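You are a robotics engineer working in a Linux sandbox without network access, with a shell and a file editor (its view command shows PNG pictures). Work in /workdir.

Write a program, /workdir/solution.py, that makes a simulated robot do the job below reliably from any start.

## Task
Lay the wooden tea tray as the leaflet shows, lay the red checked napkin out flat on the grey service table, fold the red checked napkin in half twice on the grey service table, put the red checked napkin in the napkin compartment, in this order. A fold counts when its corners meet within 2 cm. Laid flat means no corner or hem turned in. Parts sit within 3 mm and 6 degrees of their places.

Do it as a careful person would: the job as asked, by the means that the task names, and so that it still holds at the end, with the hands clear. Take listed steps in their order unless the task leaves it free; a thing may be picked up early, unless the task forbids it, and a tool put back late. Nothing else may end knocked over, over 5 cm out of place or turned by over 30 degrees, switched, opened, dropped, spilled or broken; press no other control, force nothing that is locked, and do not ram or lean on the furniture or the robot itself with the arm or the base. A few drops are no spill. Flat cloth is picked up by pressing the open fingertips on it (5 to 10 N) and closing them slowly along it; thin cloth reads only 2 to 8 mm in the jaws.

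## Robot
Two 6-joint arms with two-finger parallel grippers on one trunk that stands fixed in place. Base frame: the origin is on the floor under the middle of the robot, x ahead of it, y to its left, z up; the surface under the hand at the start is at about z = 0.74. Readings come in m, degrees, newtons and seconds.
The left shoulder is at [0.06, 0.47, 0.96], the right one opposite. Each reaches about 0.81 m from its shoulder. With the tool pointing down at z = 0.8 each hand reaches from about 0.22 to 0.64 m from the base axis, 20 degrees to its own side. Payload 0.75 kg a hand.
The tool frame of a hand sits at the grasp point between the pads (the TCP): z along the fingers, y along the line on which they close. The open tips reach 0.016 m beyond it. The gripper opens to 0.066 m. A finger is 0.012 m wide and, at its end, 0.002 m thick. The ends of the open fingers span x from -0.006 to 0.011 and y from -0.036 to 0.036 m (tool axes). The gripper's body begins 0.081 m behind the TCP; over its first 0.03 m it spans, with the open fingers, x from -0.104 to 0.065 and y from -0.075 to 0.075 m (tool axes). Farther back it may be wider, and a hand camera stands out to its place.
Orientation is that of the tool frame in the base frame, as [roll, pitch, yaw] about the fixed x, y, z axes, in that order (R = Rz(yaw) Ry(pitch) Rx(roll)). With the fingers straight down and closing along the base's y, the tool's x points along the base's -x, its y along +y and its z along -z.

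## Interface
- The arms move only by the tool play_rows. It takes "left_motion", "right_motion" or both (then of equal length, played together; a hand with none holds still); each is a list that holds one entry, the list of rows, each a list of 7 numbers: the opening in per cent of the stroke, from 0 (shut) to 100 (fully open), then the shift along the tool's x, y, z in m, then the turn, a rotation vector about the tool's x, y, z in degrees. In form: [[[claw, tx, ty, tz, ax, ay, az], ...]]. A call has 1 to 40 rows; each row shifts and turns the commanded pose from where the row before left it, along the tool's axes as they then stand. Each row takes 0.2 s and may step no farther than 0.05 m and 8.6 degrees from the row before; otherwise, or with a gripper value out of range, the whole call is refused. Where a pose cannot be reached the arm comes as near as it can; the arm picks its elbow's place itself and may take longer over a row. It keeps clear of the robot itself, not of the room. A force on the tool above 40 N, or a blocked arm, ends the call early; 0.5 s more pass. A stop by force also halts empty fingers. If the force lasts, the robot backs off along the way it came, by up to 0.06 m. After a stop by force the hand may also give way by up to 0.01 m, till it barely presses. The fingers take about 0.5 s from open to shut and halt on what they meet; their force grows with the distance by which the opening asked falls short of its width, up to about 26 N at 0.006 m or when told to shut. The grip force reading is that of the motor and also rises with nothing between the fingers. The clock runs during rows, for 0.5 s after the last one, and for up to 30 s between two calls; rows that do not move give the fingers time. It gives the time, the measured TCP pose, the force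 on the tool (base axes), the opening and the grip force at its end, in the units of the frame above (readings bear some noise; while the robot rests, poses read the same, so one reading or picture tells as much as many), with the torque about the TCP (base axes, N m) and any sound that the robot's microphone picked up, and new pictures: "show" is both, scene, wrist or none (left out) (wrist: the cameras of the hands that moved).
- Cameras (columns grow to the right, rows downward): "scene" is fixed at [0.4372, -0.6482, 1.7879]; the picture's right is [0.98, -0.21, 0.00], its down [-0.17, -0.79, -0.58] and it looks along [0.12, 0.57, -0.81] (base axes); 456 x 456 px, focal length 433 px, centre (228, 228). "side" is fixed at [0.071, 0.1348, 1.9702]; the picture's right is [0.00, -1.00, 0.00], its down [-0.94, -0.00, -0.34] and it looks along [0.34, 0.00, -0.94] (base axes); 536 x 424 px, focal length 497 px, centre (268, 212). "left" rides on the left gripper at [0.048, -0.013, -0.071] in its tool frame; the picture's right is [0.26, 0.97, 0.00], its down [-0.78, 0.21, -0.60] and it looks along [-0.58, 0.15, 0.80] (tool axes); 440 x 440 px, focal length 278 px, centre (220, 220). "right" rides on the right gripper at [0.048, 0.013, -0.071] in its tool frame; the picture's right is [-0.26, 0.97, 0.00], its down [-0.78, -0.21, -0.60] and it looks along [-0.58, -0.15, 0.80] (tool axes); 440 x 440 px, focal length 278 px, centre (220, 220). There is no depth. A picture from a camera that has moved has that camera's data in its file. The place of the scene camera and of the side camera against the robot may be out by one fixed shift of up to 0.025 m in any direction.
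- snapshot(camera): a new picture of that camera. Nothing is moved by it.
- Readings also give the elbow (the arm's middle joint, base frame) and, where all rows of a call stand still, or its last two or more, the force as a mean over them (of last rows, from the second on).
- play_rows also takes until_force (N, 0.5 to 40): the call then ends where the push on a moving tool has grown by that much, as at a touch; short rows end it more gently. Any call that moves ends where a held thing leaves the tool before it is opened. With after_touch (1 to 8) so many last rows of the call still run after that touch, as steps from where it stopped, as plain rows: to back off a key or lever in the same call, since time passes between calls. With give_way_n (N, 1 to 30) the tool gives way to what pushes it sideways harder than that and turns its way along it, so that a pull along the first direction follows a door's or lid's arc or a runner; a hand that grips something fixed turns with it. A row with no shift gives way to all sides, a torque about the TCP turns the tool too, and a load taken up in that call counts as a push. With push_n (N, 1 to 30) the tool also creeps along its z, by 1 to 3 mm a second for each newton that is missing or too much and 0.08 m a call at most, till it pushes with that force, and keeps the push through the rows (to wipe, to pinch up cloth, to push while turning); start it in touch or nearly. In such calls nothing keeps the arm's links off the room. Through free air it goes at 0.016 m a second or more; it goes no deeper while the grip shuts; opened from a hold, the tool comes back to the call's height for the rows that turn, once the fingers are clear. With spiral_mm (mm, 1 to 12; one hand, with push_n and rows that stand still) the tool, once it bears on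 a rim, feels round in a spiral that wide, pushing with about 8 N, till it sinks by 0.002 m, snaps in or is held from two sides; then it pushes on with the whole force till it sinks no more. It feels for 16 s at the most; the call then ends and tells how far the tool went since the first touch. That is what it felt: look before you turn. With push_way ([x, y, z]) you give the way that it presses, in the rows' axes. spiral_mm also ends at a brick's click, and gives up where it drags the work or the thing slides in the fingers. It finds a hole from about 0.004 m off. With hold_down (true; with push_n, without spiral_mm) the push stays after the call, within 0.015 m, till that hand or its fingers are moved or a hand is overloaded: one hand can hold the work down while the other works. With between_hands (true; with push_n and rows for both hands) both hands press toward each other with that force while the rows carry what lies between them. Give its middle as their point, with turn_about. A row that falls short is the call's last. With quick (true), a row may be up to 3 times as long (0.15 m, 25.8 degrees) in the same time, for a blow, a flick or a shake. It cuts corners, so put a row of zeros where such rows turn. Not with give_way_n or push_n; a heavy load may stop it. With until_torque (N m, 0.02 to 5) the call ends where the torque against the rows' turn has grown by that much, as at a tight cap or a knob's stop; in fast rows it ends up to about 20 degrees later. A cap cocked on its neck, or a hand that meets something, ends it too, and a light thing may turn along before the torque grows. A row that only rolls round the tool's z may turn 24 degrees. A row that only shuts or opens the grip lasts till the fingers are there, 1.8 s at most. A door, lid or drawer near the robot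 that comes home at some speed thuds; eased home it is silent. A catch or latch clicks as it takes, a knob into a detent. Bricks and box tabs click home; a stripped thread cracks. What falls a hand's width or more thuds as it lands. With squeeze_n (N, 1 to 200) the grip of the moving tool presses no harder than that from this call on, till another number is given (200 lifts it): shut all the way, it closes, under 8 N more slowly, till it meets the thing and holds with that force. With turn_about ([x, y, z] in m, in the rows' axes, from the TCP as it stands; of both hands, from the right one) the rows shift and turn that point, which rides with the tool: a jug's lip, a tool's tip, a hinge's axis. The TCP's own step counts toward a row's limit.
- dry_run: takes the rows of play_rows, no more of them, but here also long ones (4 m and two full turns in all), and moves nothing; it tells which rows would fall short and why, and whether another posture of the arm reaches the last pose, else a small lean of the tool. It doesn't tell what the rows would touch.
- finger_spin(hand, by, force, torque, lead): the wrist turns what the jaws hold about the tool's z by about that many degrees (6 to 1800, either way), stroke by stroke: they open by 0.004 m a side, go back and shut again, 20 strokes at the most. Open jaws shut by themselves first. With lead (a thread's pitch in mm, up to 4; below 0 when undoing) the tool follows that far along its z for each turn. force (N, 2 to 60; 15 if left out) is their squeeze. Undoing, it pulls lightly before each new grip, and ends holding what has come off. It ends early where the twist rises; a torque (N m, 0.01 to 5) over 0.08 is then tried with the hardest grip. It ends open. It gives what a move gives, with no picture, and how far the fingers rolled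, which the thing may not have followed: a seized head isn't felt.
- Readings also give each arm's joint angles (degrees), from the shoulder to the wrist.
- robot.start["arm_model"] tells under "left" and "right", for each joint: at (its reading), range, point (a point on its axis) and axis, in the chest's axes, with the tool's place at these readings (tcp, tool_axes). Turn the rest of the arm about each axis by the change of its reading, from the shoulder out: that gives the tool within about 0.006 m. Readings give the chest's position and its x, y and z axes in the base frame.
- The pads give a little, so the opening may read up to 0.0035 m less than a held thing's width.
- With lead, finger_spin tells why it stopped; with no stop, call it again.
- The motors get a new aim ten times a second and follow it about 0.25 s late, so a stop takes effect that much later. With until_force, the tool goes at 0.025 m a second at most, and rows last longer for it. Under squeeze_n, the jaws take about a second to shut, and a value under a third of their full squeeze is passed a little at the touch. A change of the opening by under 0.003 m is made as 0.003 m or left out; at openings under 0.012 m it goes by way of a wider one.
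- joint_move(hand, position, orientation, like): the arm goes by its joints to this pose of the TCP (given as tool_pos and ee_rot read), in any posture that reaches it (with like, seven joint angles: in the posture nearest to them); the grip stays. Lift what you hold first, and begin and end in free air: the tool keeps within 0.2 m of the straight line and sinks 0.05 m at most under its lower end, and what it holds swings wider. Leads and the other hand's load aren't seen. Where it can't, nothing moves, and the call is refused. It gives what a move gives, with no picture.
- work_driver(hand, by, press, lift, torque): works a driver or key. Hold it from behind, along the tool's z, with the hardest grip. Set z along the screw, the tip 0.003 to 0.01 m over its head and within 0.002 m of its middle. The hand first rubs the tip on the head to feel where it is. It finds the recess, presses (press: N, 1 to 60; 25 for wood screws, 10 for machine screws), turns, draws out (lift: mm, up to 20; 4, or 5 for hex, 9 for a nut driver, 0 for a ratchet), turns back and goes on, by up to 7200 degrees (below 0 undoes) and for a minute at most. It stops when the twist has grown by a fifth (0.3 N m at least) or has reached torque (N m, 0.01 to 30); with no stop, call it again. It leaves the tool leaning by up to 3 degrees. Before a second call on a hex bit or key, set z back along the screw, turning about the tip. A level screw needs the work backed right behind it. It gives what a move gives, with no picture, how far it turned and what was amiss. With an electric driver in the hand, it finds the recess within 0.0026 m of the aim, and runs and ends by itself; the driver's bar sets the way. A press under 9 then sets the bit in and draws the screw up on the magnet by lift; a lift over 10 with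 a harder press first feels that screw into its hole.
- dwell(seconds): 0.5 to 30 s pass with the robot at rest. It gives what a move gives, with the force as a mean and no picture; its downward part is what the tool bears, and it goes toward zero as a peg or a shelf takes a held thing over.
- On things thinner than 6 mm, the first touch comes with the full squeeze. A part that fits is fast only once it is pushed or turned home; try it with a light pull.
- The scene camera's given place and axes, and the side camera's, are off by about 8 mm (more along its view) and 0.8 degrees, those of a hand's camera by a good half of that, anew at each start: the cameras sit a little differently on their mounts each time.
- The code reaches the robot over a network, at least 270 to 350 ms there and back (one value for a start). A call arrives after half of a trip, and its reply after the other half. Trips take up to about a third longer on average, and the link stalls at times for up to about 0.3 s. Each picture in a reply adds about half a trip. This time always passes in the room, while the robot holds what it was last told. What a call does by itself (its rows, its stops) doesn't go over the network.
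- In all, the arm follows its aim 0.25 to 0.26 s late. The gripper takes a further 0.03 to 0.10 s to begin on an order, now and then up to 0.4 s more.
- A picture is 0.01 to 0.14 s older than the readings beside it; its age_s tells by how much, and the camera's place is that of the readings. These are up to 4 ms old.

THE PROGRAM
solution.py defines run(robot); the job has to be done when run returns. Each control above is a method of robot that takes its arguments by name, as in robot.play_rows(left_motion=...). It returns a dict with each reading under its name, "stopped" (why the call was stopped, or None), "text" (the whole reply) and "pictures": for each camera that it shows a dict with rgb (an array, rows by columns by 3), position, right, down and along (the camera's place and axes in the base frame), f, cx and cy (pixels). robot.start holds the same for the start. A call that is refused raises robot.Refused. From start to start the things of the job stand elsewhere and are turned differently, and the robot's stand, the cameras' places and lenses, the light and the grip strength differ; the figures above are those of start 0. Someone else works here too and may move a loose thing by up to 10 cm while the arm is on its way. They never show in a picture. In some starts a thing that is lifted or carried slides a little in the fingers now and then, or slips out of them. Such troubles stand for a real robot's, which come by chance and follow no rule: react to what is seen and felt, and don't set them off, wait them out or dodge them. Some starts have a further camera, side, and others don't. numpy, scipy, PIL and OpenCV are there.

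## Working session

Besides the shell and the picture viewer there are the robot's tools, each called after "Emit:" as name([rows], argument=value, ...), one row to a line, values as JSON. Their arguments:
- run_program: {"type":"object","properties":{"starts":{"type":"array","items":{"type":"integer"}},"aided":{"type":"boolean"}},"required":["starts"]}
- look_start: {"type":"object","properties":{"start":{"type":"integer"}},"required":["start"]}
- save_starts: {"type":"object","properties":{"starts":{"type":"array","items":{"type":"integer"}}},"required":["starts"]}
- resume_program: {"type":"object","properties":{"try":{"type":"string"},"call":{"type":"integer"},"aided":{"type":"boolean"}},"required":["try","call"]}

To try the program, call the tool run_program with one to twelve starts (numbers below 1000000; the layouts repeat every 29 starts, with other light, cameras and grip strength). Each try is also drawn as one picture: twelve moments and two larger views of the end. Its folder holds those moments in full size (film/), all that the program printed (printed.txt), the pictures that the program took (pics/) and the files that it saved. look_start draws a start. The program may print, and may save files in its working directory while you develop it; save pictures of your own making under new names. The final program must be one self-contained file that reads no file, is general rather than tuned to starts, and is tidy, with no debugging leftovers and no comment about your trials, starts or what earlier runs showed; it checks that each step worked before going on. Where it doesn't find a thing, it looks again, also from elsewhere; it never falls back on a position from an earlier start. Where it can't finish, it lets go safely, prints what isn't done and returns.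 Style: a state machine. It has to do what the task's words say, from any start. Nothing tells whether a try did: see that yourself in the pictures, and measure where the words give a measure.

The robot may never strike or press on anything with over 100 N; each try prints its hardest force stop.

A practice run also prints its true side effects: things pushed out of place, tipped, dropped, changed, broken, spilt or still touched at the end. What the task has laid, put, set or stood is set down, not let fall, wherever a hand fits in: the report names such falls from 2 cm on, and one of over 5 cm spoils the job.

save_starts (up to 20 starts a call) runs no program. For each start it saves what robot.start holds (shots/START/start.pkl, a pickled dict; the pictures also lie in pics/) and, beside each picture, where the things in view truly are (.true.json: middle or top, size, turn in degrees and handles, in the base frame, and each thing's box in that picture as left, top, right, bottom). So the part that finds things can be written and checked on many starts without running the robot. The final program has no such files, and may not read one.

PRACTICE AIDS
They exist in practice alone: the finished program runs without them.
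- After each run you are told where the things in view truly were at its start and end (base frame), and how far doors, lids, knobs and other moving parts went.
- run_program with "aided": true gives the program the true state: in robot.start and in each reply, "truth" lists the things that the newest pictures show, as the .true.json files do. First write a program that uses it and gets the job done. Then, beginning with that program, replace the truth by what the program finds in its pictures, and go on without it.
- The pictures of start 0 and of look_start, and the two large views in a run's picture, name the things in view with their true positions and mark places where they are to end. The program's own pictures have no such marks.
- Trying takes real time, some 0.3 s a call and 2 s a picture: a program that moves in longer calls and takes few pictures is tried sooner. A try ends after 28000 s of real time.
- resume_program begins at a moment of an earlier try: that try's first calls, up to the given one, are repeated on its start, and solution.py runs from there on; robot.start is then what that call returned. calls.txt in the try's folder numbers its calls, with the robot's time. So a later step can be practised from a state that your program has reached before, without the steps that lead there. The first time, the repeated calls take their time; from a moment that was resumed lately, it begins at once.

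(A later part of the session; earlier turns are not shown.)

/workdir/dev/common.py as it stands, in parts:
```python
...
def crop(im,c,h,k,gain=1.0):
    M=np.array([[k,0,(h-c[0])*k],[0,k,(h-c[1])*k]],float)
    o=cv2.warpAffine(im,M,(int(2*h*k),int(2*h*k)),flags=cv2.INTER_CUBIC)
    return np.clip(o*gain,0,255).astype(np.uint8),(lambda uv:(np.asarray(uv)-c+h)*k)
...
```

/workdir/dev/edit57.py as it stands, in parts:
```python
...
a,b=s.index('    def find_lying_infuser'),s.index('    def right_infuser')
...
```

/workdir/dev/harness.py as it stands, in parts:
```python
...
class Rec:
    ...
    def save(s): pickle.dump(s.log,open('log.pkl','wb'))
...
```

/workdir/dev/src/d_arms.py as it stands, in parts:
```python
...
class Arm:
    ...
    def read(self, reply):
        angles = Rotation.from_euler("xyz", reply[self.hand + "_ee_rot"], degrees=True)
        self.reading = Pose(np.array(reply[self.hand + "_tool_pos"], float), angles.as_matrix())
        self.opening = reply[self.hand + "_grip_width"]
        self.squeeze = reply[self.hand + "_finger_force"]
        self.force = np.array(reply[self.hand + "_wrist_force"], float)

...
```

View /workdir/view/b.png

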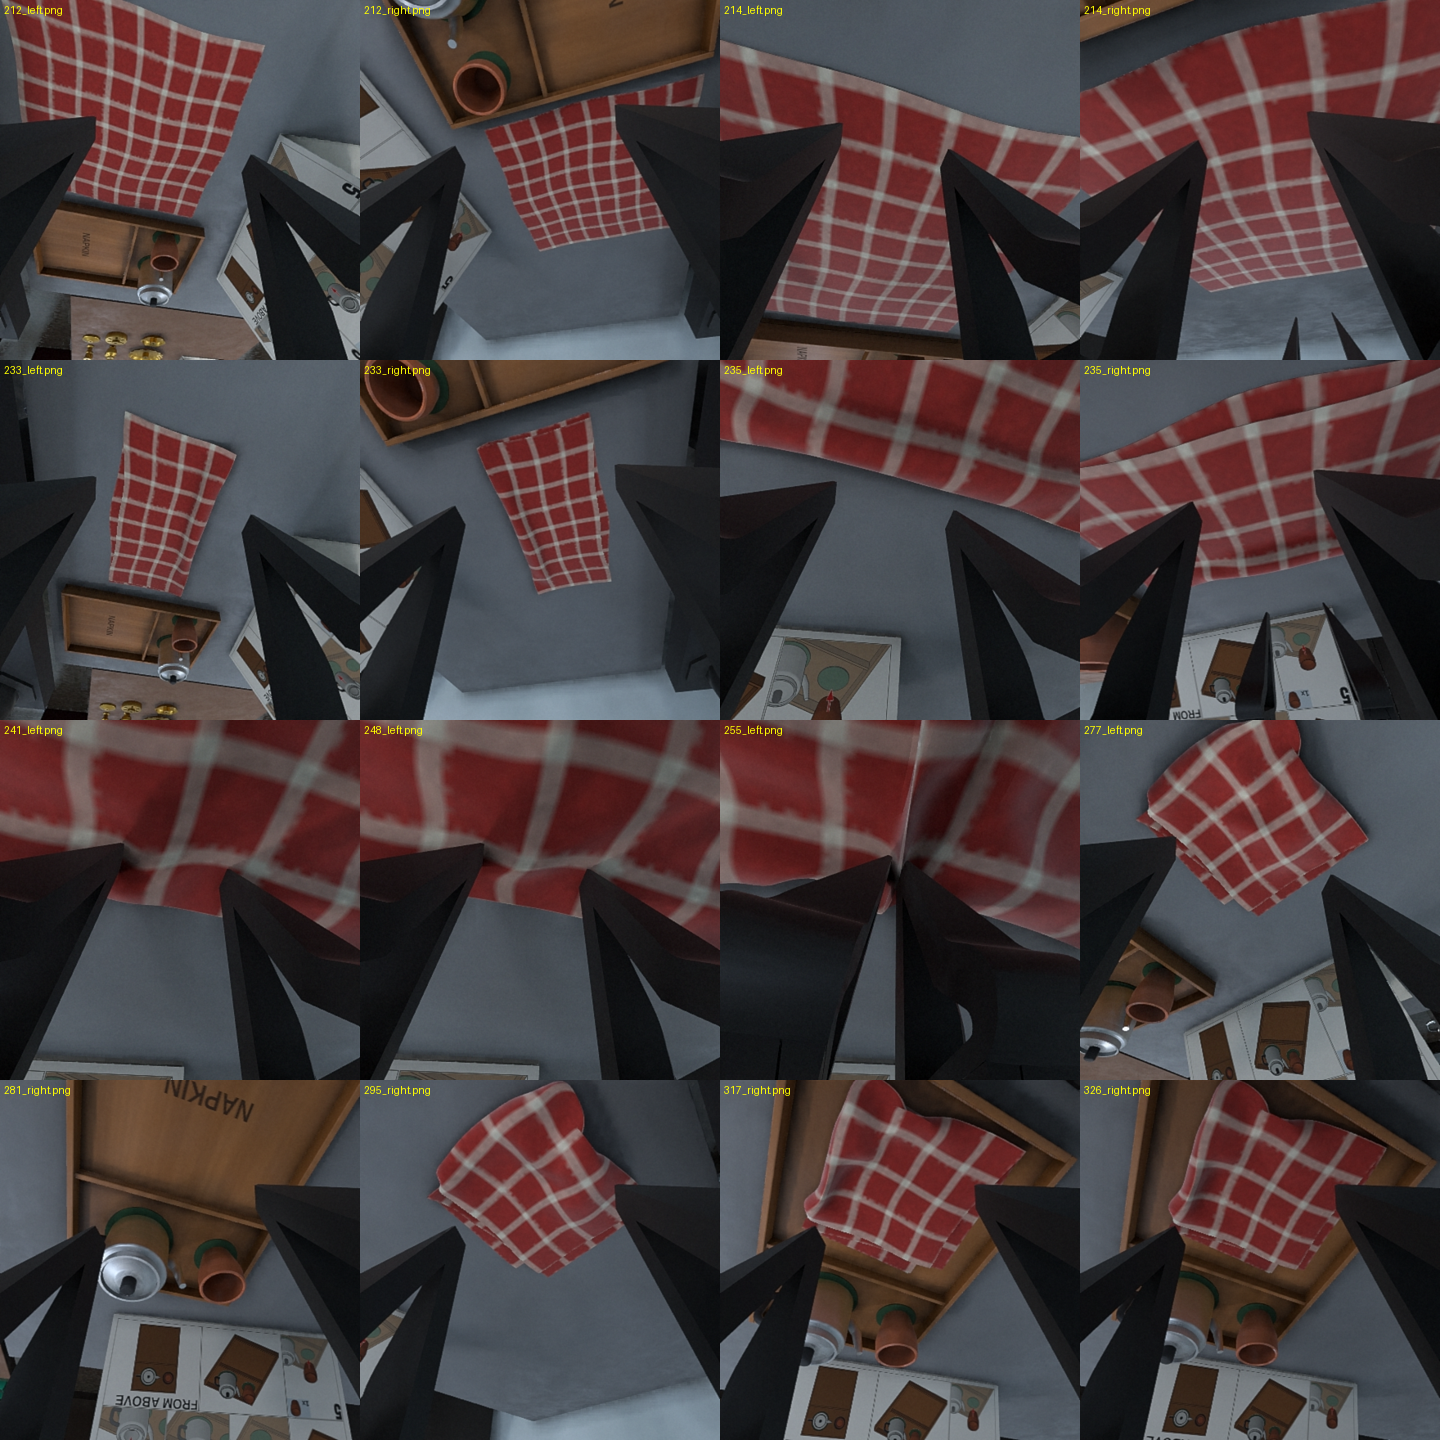

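View /workdir/view/c.png

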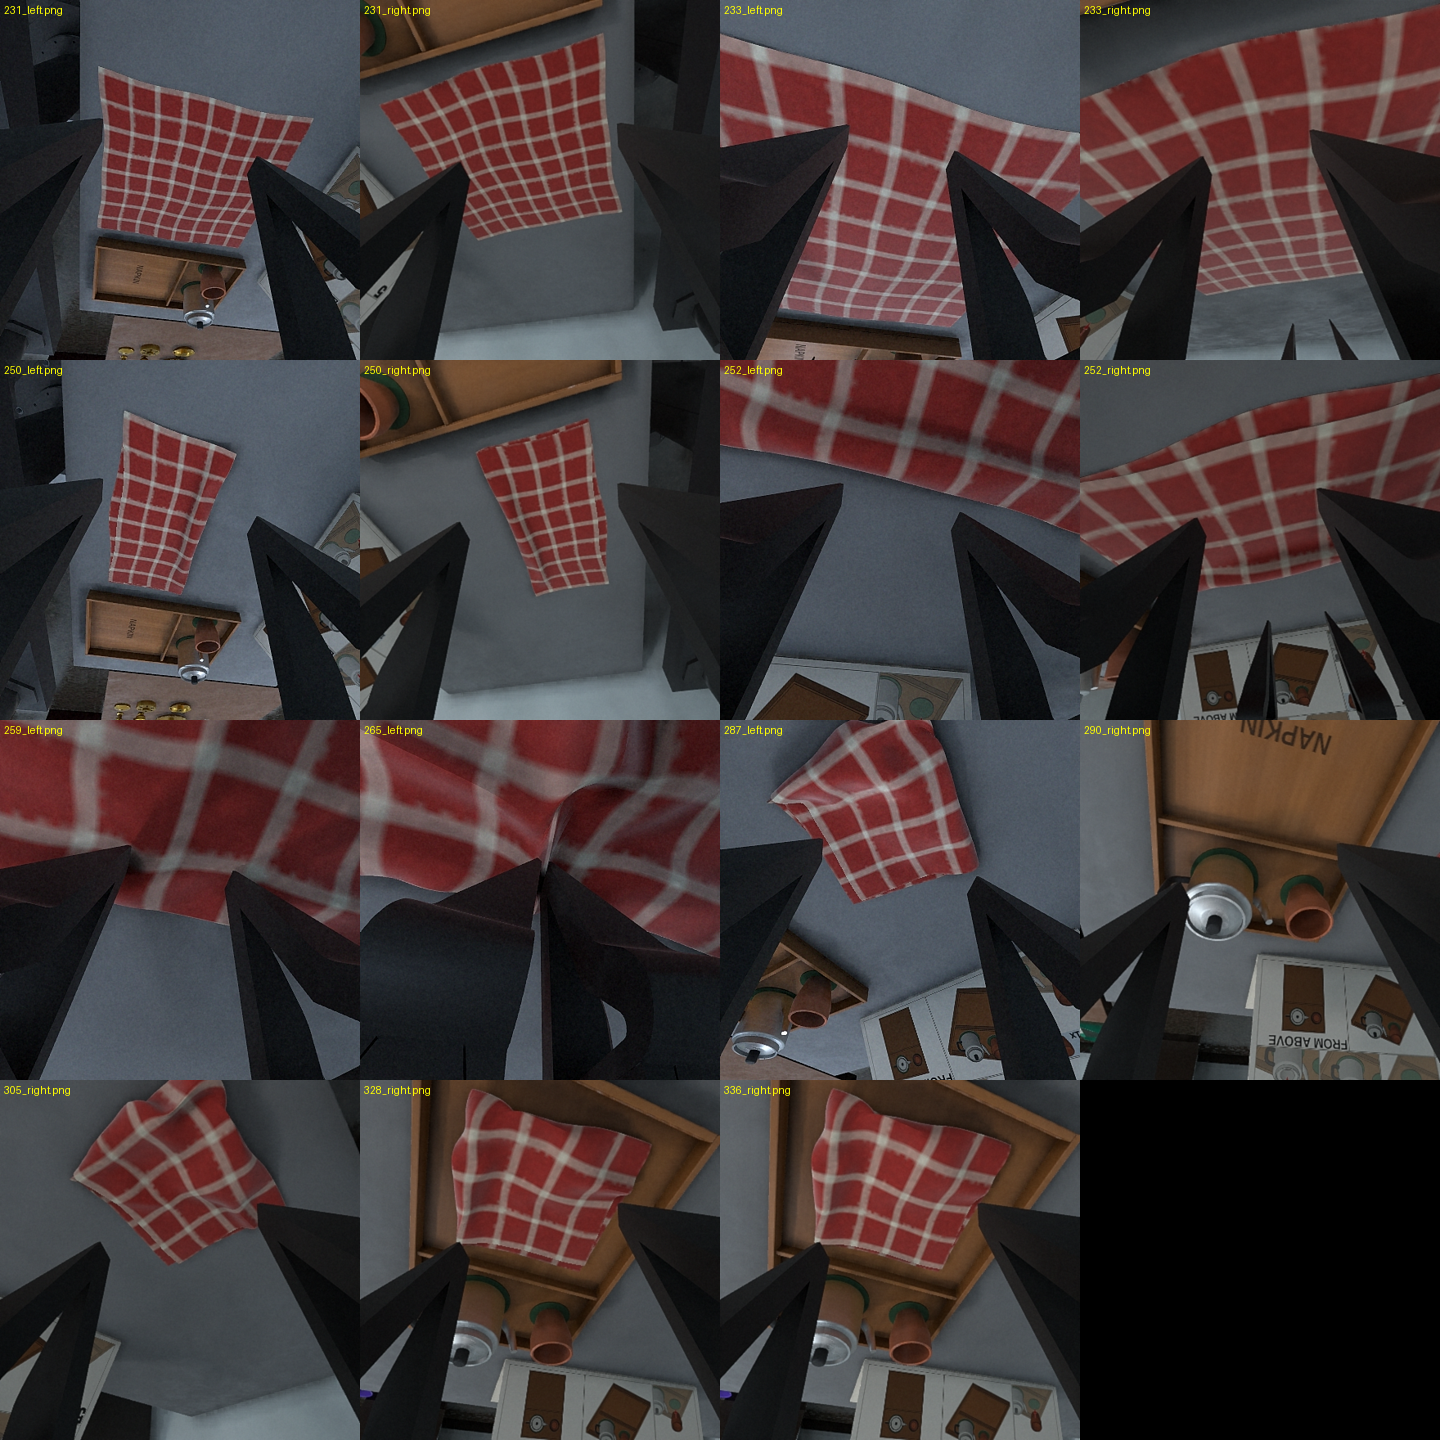

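```bash
cd /workdir/dev; cat > t_pf.py <<'EOF'
import glob,json,os,sys,numpy as np
from PIL import Image,ImageDraw
tiles=[]
for d in sorted(glob.glob('/workdir/runs/054_start*')+glob.glob('/workdir/runs/057_start*')):
    L=sorted(glob.glob(d+'/pics/*_left.png'))
    if d.endswith('267'): continue
    f=L[-2]
    im=Image.open(f).convert('RGB').crop((20,0,420,290)).resize((360,261)); ImageDraw.Draw(im).text((3,3),d[-3:]+' '+os.path.basename(f),fill=(255,255,0)); tiles.append(np.array(im))
tiles+=[0*tiles[0]]*(-len(tiles)%4)
Image.fromarray(np.vstack([np.hstack(tiles[k:k+4]) for k in range(0,len(tiles),4)])).save('/workdir/view/b.png')
EOF
python3 t_pf.py; ls ../runs/057_start282/ ../runs/057_start282/film; cat src/f_napkin.py
```

```text
../runs/057_start282/:
calls.txt
film
film.png
pics
printed.txt
solution.py

../runs/057_start282/film:
00_0s.png
01_26s.png
02_57s.png
03_98s.png
04_125s.png
05_159s.png
06_197s.png
07_252s.png
08_316s.png
09_438s.png
10_545s.png
11_646s.png


# ---------------------------------------------------------------- seeing the napkin

NAPKIN_SIDE, STRIPE_WIDTH = 0.322, 0.008
FIRST_STRIPES = (0.043, 0.037)      # from the top layer's hemmed edge, and from its other loose edge


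def disc(radius):
    size = 2 * int(round(radius)) + 1
    return cv2.getStructuringElement(cv2.MORPH_ELLIPSE, (size, size))


def largest_patch(mask):
    labels, count = ndimage.label(mask)
    if count == 0:
        return mask.astype(bool)
    return labels == 1 + np.argmax(np.bincount(labels.ravel())[1:])


def log_colours(view, points):
    smooth, pixels = np.log(cv2.GaussianBlur(view.rgb.astype(np.float32), (0, 0), 0.8) + 4), view.project(points)
    return np.dstack([sample(smooth[..., k], pixels) for k in range(3)])


def red_and_pale(view, plan, clear):
    """Two maps over a plan, each 1 at its threshold: the napkin's red checks, and its pale stripes and hem."""
    colour = log_colours(view, plan.points)
    r, g, b = np.moveaxis(colour, 2, 0)
    rough = ((r - g) - 1.5 * np.maximum(g - b, 0) > 0.3) & clear
    gap = plan.cell * ndimage.distance_transform_edt(~(rough | ((r - b > 0.35) & clear)))
    around = (gap > 0.015) & (gap < 0.05) & clear
    table = np.median(colour[around], 0) if around.any() else np.full(3, np.median(g))
    r, g, b = np.moveaxis(colour - table, 2, 0)
    return ((r - g) - 2 * np.maximum(g - b, 0)) / 0.35, (r + (r - g) - 2 * np.maximum(g - b - 0.1, 0)) / 0.35


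class Cloth:
    """The napkin's footprint on a level plane round a point, put together from one or more pictures.

    What is pale counts as its hem up to a given distance from the red checks.
    """

    def __init__(self, views, near, span=0.36, z=TABLE_Z + 0.001, hem=0.02):
        self.plan = plan = Plan(near[:2] - span, near[:2] + span, 0.0015, z)
        self.views = views
        weight, red, pale = 1e-6, 0.0, 0.0
        for view in views:
            sight, clear = plan.points - view.camera.p, plan.laid(view, view.clear) > 0.99
            share = clear * (-sight[..., 2] / np.sum(sight ** 2, -1) ** 1.5) ** 2
            maps = np.clip(red_and_pale(view, plan, clear), -1, 2)
            weight, red, pale = weight + share, red + share * maps[0], pale + share * maps[1]
        self.seen, self.red, self.pale = weight > 1e-3, red / weight, pale / weight
        checks = cv2.morphologyEx((self.red > 1).astype(np.uint8), cv2.MORPH_OPEN, disc(1))
        core = largest_patch(cv2.morphologyEx(checks, cv2.MORPH_CLOSE, disc(7)))
        border = (ndimage.distance_transform_edt(~core) < hem / plan.cell) & (self.pale > 1)
        whole = cv2.morphologyEx((core | border).astype(np.uint8), cv2.MORPH_CLOSE, disc(2))
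        self.mask = ndimage.binary_fill_holes(largest_patch(cv2.morphologyEx(whole, cv2.MORPH_OPEN, disc(2))))
        self.area = self.mask.sum() * plan.cell ** 2
        if self.area < 0.001:
            raise Trouble("the napkin is not in sight")
        contour = max(cv2.findContours(self.mask.astype(np.uint8), cv2.RETR_EXTERNAL, cv2.CHAIN_APPROX_NONE)[0], key=len)
        self.rim = plan.at(contour[:, 0, ::-1])
        middle, _, angle = cv2.minAreaRect(self.rim[:, :2].astype(np.float32))
        self.centre, self.yaw = at_height(middle, TABLE_Z), wrap(angle, 90)
        self.size = np.ptp(self.rim @ spin(self.yaw), axis=0)[:2]
        self.corners = np.array([self.corner(self.yaw + diagonal) for diagonal in (45, 135, 225, 315)])
        self.hidden = ndimage.binary_dilation(~self.seen, iterations=3)[tuple(contour[:, 0, ::-1].T)]

    @property
    def pose(self):
        """The middle of its corners, and the turn of its sides."""
        sides = np.roll(self.corners, -1, 0) - self.corners
        askew = [wrap(bearing(side) - self.yaw, 90) for side in sides]
        return Pose(at_height(self.corners.mean(0), TABLE_Z), spin(self.yaw + np.median(askew)))

    @property
    def sides(self):
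        """The lengths of its left, near, right and far sides."""
        return np.linalg.norm(np.roll(self.corners, -1, 0) - self.corners, axis=1)

    def is_folded(self, times):
        """Whether it has the area and the outline of the napkin folded in half so many times."""
        ideal = NAPKIN_SIDE / np.array([2, times])
        return self.area < 1.2 * ideal.prod() and np.abs(np.sort(self.size) - ideal - 0.005).max() < 0.025

    def face(self, yaw, half=0.084):
        """A picture of its checks round its middle, in a frame that is turned by so much."""
        steps = np.arange(-half, half, self.plan.cell)
        points = self.centre + steps[:, None, None] * heading(yaw) + steps[:, None] * heading(yaw + 90)
        return sample(self.red, self.plan.cells(points)[..., ::-1]).astype(np.float32)

    def likeness(self, yaw, face):
        """How well it matches a face that was seen earlier, supposing that this is now turned by so much."""
        return max(cv2.matchTemplate(self.face(yaw + askew, 0.093), face, cv2.TM_CCOEFF_NORMED).max()
                   for askew in range(-6, 7, 3))

    def gap_to(self, point):
        return -cv2.pointPolygonTest(self.rim[:, :2].astype(np.float32), tuple(map(float, point[:2])), True)

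    def corner(self, diagonal):
        """Where the two stretches of the rim meet that run up to its farthest point along a bearing."""
        tip = self.rim[np.argmax(self.rim @ heading(diagonal))]
        away = self.rim - tip
        distance, side = np.linalg.norm(away, axis=1), away @ heading(diagonal + 90)
        normals, offsets = [], []
        for sign in (1, -1):
            points = self.rim[(distance > 0.008) & (distance < 0.05) & (sign * side > 0), :2]
            if len(points) < 5:
                return tip
            normal = np.linalg.svd(points - points.mean(0), full_matrices=False)[2][1]
            normals.append(normal)
            offsets.append(normal @ points.mean(0))
        crossing = at_height(np.linalg.lstsq(np.array(normals), np.array(offsets), rcond=None)[0], tip[2])
        return crossing if norm(crossing - tip) < 0.01 else tip

    def edge(self, start, way, breadth=0.025):
        """How far the cloth reaches from a point along a direction, and how wide a red strip runs along it there.

        The strip is the lower of two layers, showing beyond the pale hem of the upper one.
        """
        steps = np.arange(-0.08, 0.4, 0.0005)
        across = np.linspace(-breadth, breadth, 21)[:, None, None] * np.cross(UP, way)
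        cells = self.plan.cells(start + steps[:, None] * way + across)[..., ::-1]
        inside = sample(self.mask.astype(np.float32), cells) > 0.5
        lines, last = np.arange(len(cells)), np.max(np.arange(len(steps)) * inside, 1)
        beyond = cells[lines, np.minimum(last + 10, len(steps) - 1)]
        lines = lines[(last > 50) & (sample(self.seen.astype(np.float32), beyond) > 0.99)]
        if len(lines) < 4:
            raise Trouble("an edge of the napkin is hidden")
        inward = np.median(sample(self.red, cells[lines[:, None], last[lines, None] - np.arange(6, 50)]), 0)
        hem = inward < 0.6 * np.maximum.accumulate(np.maximum(inward, 1.5))
        return float(np.median(steps[last[lines]])), 0.0005 * (6 + np.argmax(np.r_[hem, True]))

    def recess(self):
        """Twice folded, with its loose corners far left: the way from the top layer's corner to the outermost ones.

        The top layer's edges hardly show against the cloth under them, so they are reckoned from its stripes.
        """
        corner, ways, steps = self.corners[0], heading(self.yaw + np.array([0, 90])), np.arange(-0.025, 0.03, 0.0005)
        points = corner - 0.003 * UP + steps[:, None, None] * ways[0] + steps[:, None] * ways[1]
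        view = max(self.views, key=lambda view: view.sees(points).mean())
        patch = log_colours(view, points)
        ground = np.median(patch[:50, 66:86], (0, 1))
        r, g, b = np.moveaxis(patch - ground, 2, 0)
        cloth = (r - g > 0.3) | (b - g > 0.25 if ground[0] - ground[2] > 0.3 else r > 0.2)
        cloth = largest_patch(cv2.morphologyEx(cloth.astype(np.uint8), cv2.MORPH_OPEN, disc(2)))
        reaches = [np.max(steps[rows.any(1)], initial=steps[0]) for rows in (cloth[:, 20:], cloth[20:].T)]
        return sum(way * (0.011 - side * stripe_beside(view, corner + (reach - inset - 0.011) * way, -other,
                                                       (0.016, 0.034), 0.017, corner[2])[0])
                   for way, other, side, reach, inset in zip(ways, ways[::-1], (1, -1), reaches, FIRST_STRIPES))


def stripe_beside(view, point, way, band, window=0.019, z=TABLE_Z + 0.002):
    """How far left of a line the nearest pale stripe runs, over a stretch of that line, and how plain it is."""
    step, half = 0.00025, 16
    offsets = np.arange(-window - 2 * half * step, window + (2 * half + 0.5) * step, step)
    pixels = view.project(at_height(point, z) + offsets[:, None] * np.cross(UP, way)
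                          + np.linspace(*band, 9)[:, None, None] * way)
    colour = np.log(view.rgb.astype(np.float32) + 4)
    pale, clear = sample(colour[..., 1] - colour[..., 0], pixels), sample(view.clear, pixels) > 0.99
    profile = np.where(clear.any(0), (pale * clear).sum(0) / np.maximum(clear.sum(0), 1), np.median(pale))
    score = np.convolve(profile, np.repeat([-1, 1, 1, -1], half) / (2 * half), "valid")
    return offsets[2 * half + np.argmax(score[:-1])], score.max()
```

View /workdir/view/b.png

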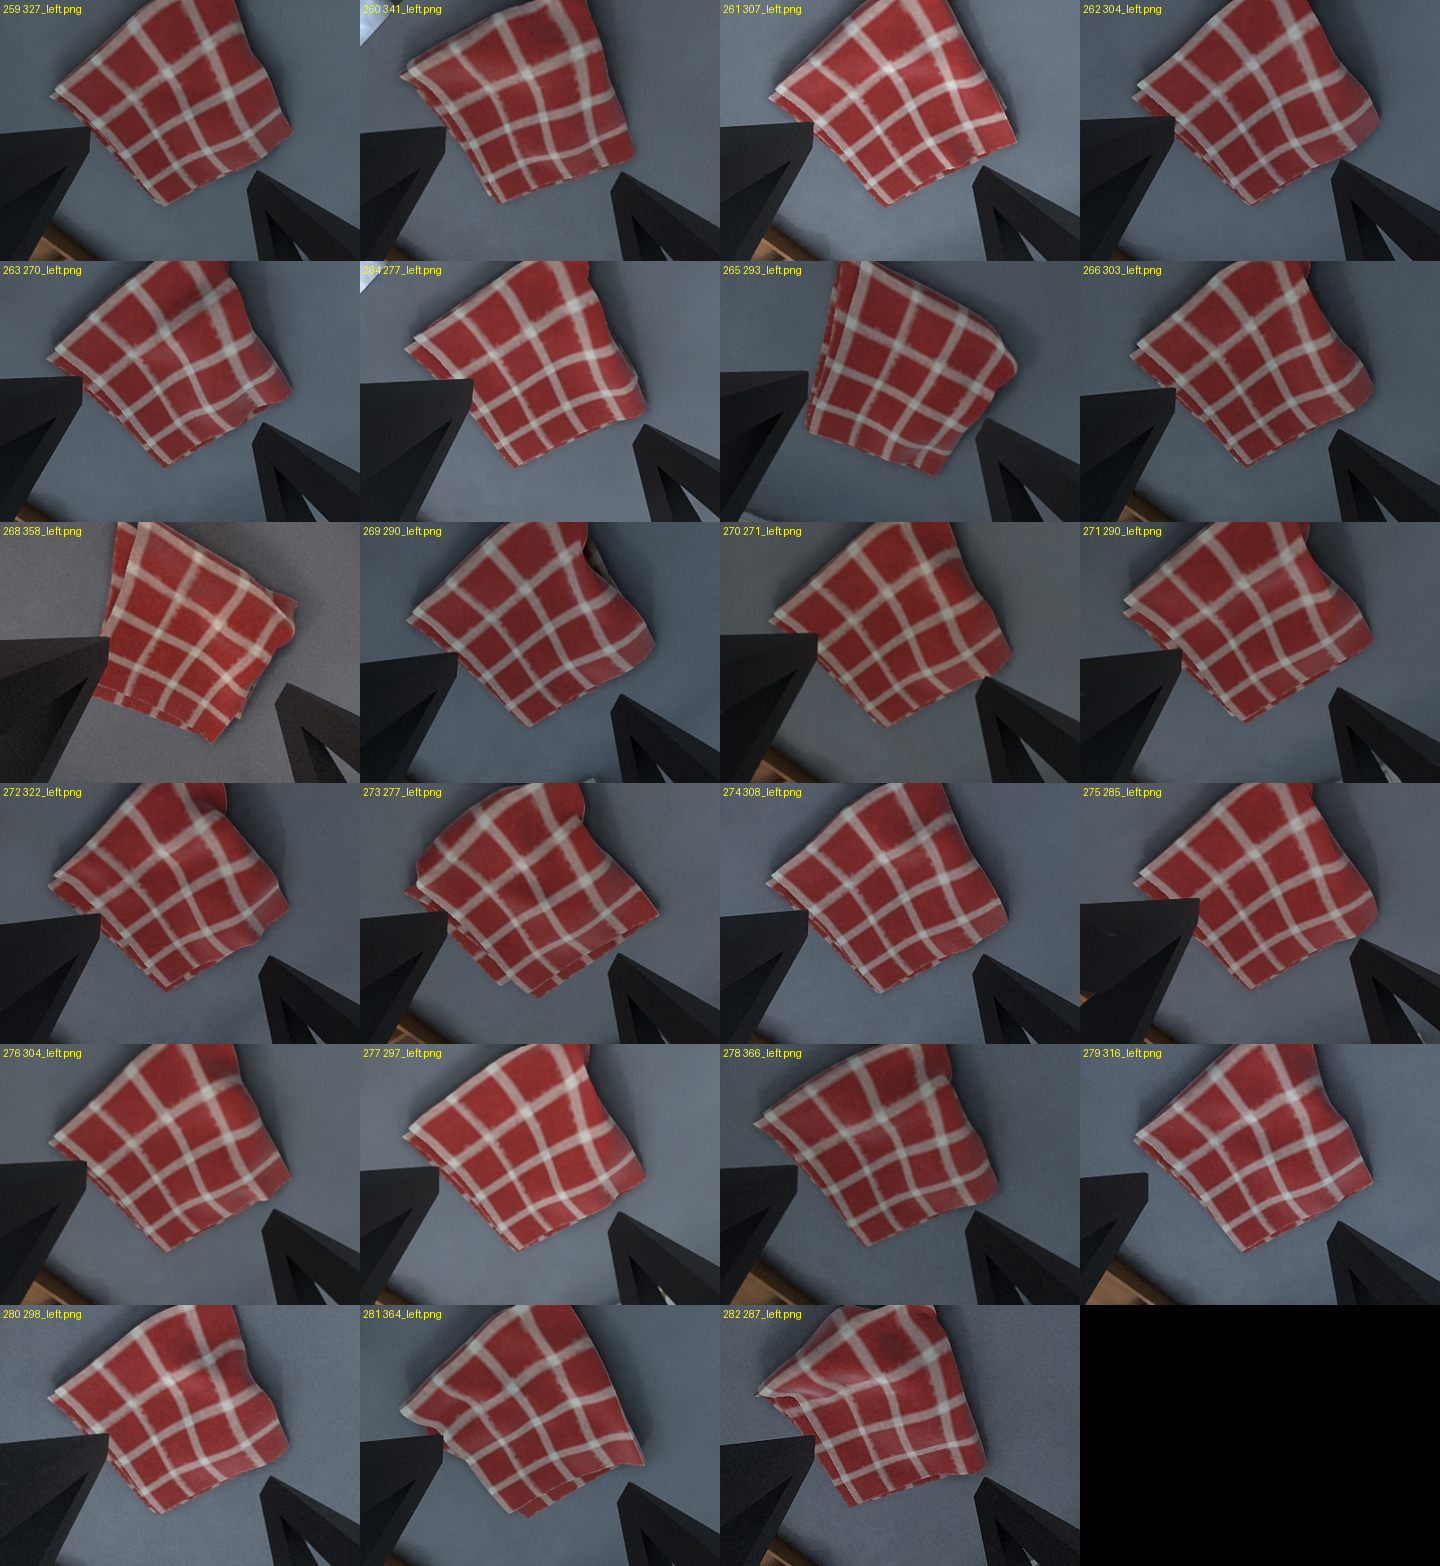

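```bash
cd /workdir/dev; python3 - <<'EOF'
import glob,os
for d in sorted(glob.glob('/workdir/runs/054_start*')+glob.glob('/workdir/runs/057_start*')):
    L=[int(os.path.basename(f)[:3]) for f in sorted(glob.glob(d+'/pics/*_left.png'))]
    print(d[-3:],L[-6:],L[-2]-L[-3],open(d+'/printed.txt').read().count('fold_again'))
EOF
cat t_all.py; cat t_redo.py; ls -d ../runs/* | sed 's/.*runs.//; s/_start.*//' | uniq -c | tail -24 | tr '\n' ' '
```

```text
259 [303, 305, 312, 317, 327, 328] 10 0
260 [300, 307, 313, 319, 341, 342] 22 0
261 [278, 280, 286, 292, 307, 308] 15 1
262 [274, 281, 287, 294, 304, 305] 10 0
263 [241, 247, 254, 260, 270, 271] 10 0
264 [253, 255, 261, 267, 277, 278] 10 0
265 [268, 274, 282, 291, 293, 294] 2 0
266 [273, 279, 286, 293, 303, 304] 10 0
267 [229, 234, 235, 236, 237, 238] 1 0
268 [323, 330, 337, 357, 358, 359] 1 0
269 [261, 268, 274, 281, 290, 292] 9 0
270 [242, 248, 254, 261, 271, 272] 10 0
271 [251, 253, 260, 266, 290, 291] 24 0
272 [291, 293, 299, 306, 322, 323] 16 1
273 [235, 241, 248, 255, 277, 279] 22 0
274 [275, 283, 285, 292, 308, 309] 16 1
275 [259, 261, 268, 275, 285, 286] 10 0
276 [281, 283, 289, 295, 304, 306] 9 0
277 [270, 275, 281, 287, 297, 298] 10 0
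278 [330, 332, 338, 345, 366, 367] 21 0
279 [287, 292, 299, 306, 316, 317] 10 0
280 [272, 274, 281, 288, 298, 299] 10 0
281 [317, 322, 328, 333, 364, 365] 31 1
282 [250, 252, 259, 265, 287, 288] 22 0
"""per start: F1 offsets, then a/b offsets (0,3,2,1) on table, after wheel, in tray"""
import sys,glob,pickle,numpy as np,re
from t_stage import *
def row(d):
    S=stages(d); out=open(d+'/out.txt').read(); r={}
    if 'check_first_fold' in S:
        L=pickle.load(open(d+'/log.pkl','rb'))
        N=[t for e in L if e['tag']=='check_first_fold' for t in e.get('truth',[]) if t['name']=='red checked napkin']
        N=[n for n in N if np.linalg.norm(np.subtract(n['own_corners'][0],n['own_corners'][3]))<.1]
        if N:
            C=1000*np.array(N[0]['own_corners'])[:,:2]; r['f1']=np.r_[C[0]-C[3],C[1]-C[2]]
    m=re.findall(r'end right reach \S+ strip (\S+)',out); r['strip']=float(m[-1]) if len(m)>1 else np.nan
    for k,t in (('table','check_second_fold'),('wheel','check_turn'),('s0','stow0'),('s1','stow1'),('s2','stow2'),('s3','stow3'),('s4','stow4'),('tray','check_napkin')):
        if t in S: r[k]=offs(S[t]); r[k+'m']=mx(S[t])
    return r
f=lambda v:' '.join('%3.0f'%x for x in v)
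if __name__=='__main__':
    o=[0,3,2,1]
    for run in sys.argv[1:]:
        for d in sorted(glob.glob(f'/workdir/runs/{run}_start*')):
            r=row(d); s=d[-12:].replace('_start','/')
            if 'f1' in r: s+=' F1 '+f(r['f1'])+' st %2.0f'%r['strip']
            for k in ('table','tray'):
                if k in r: s+=' | a '+f(r[k][o,0])+' b '+f(r[k][o,1])+' M%3.0f'%r[k+'m']
            s+=' | 0-1: '+f([r[k][0,0]-r[k][1,0] for k in ('table','wheel','s0','s1','s2','s3','s4','tray') if k in r])
            print(s)
import sys,glob,re
from t_all import *
for run in list(range(35,52))+[int(a) for a in sys.argv[1:]]:
    for d in sorted(glob.glob(f'/workdir/runs/{run:03d}_start*')):
        try: r=row(d); out=open(d+'/out.txt').read()
        except Exception: continue
        L=pickle.load(open(d+'/log.pkl','rb')); es=[e for e in L if e['tag'] in('fold_again','bite') and e['call']=='play_rows']
        g=[k for k,e in enumerate(es) if 'right_motion' in e['kw'] and e['kw']['right_motion'][0][-1][0]==0 and 'push_n' in e['kw']]
        g=[k for k in g if k+1 not in g]
        if len(g)<2: continue
        t=lambda e,h:'%.0f'%(1e4*e[h+'_grip_width']+.36*e[h+'_finger_force'])
        st=re.findall(r'end right reach \S+ strip (\S+)',out)[1:]
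        print(d[-12:].replace('_start','/'),' > '.join((t(es[k],'left')+'/' if 'left_motion' in es[k]['kw'] else 'bite ')+t(es[k],'right') for k in g),'st',*st,'| M %.0f tray %.0f'%(r.get('tablem',np.nan),r.get('traym',np.nan)), 'a',f(r['table'][[0,3,2,1],0]) if 'table' in r else '','b',f(r['table'][[0,3,2,1],1]) if 'table' in r else '')
     12 034      12 035      12 036      12 037      12 038      12 039      10 040      12 041      12 042      12 043      12 044      12 045      12 046      12 047      12 048      12 049      12 050      12 051       1 052       1 053      12 054       9 055       9 056      12 057 
```

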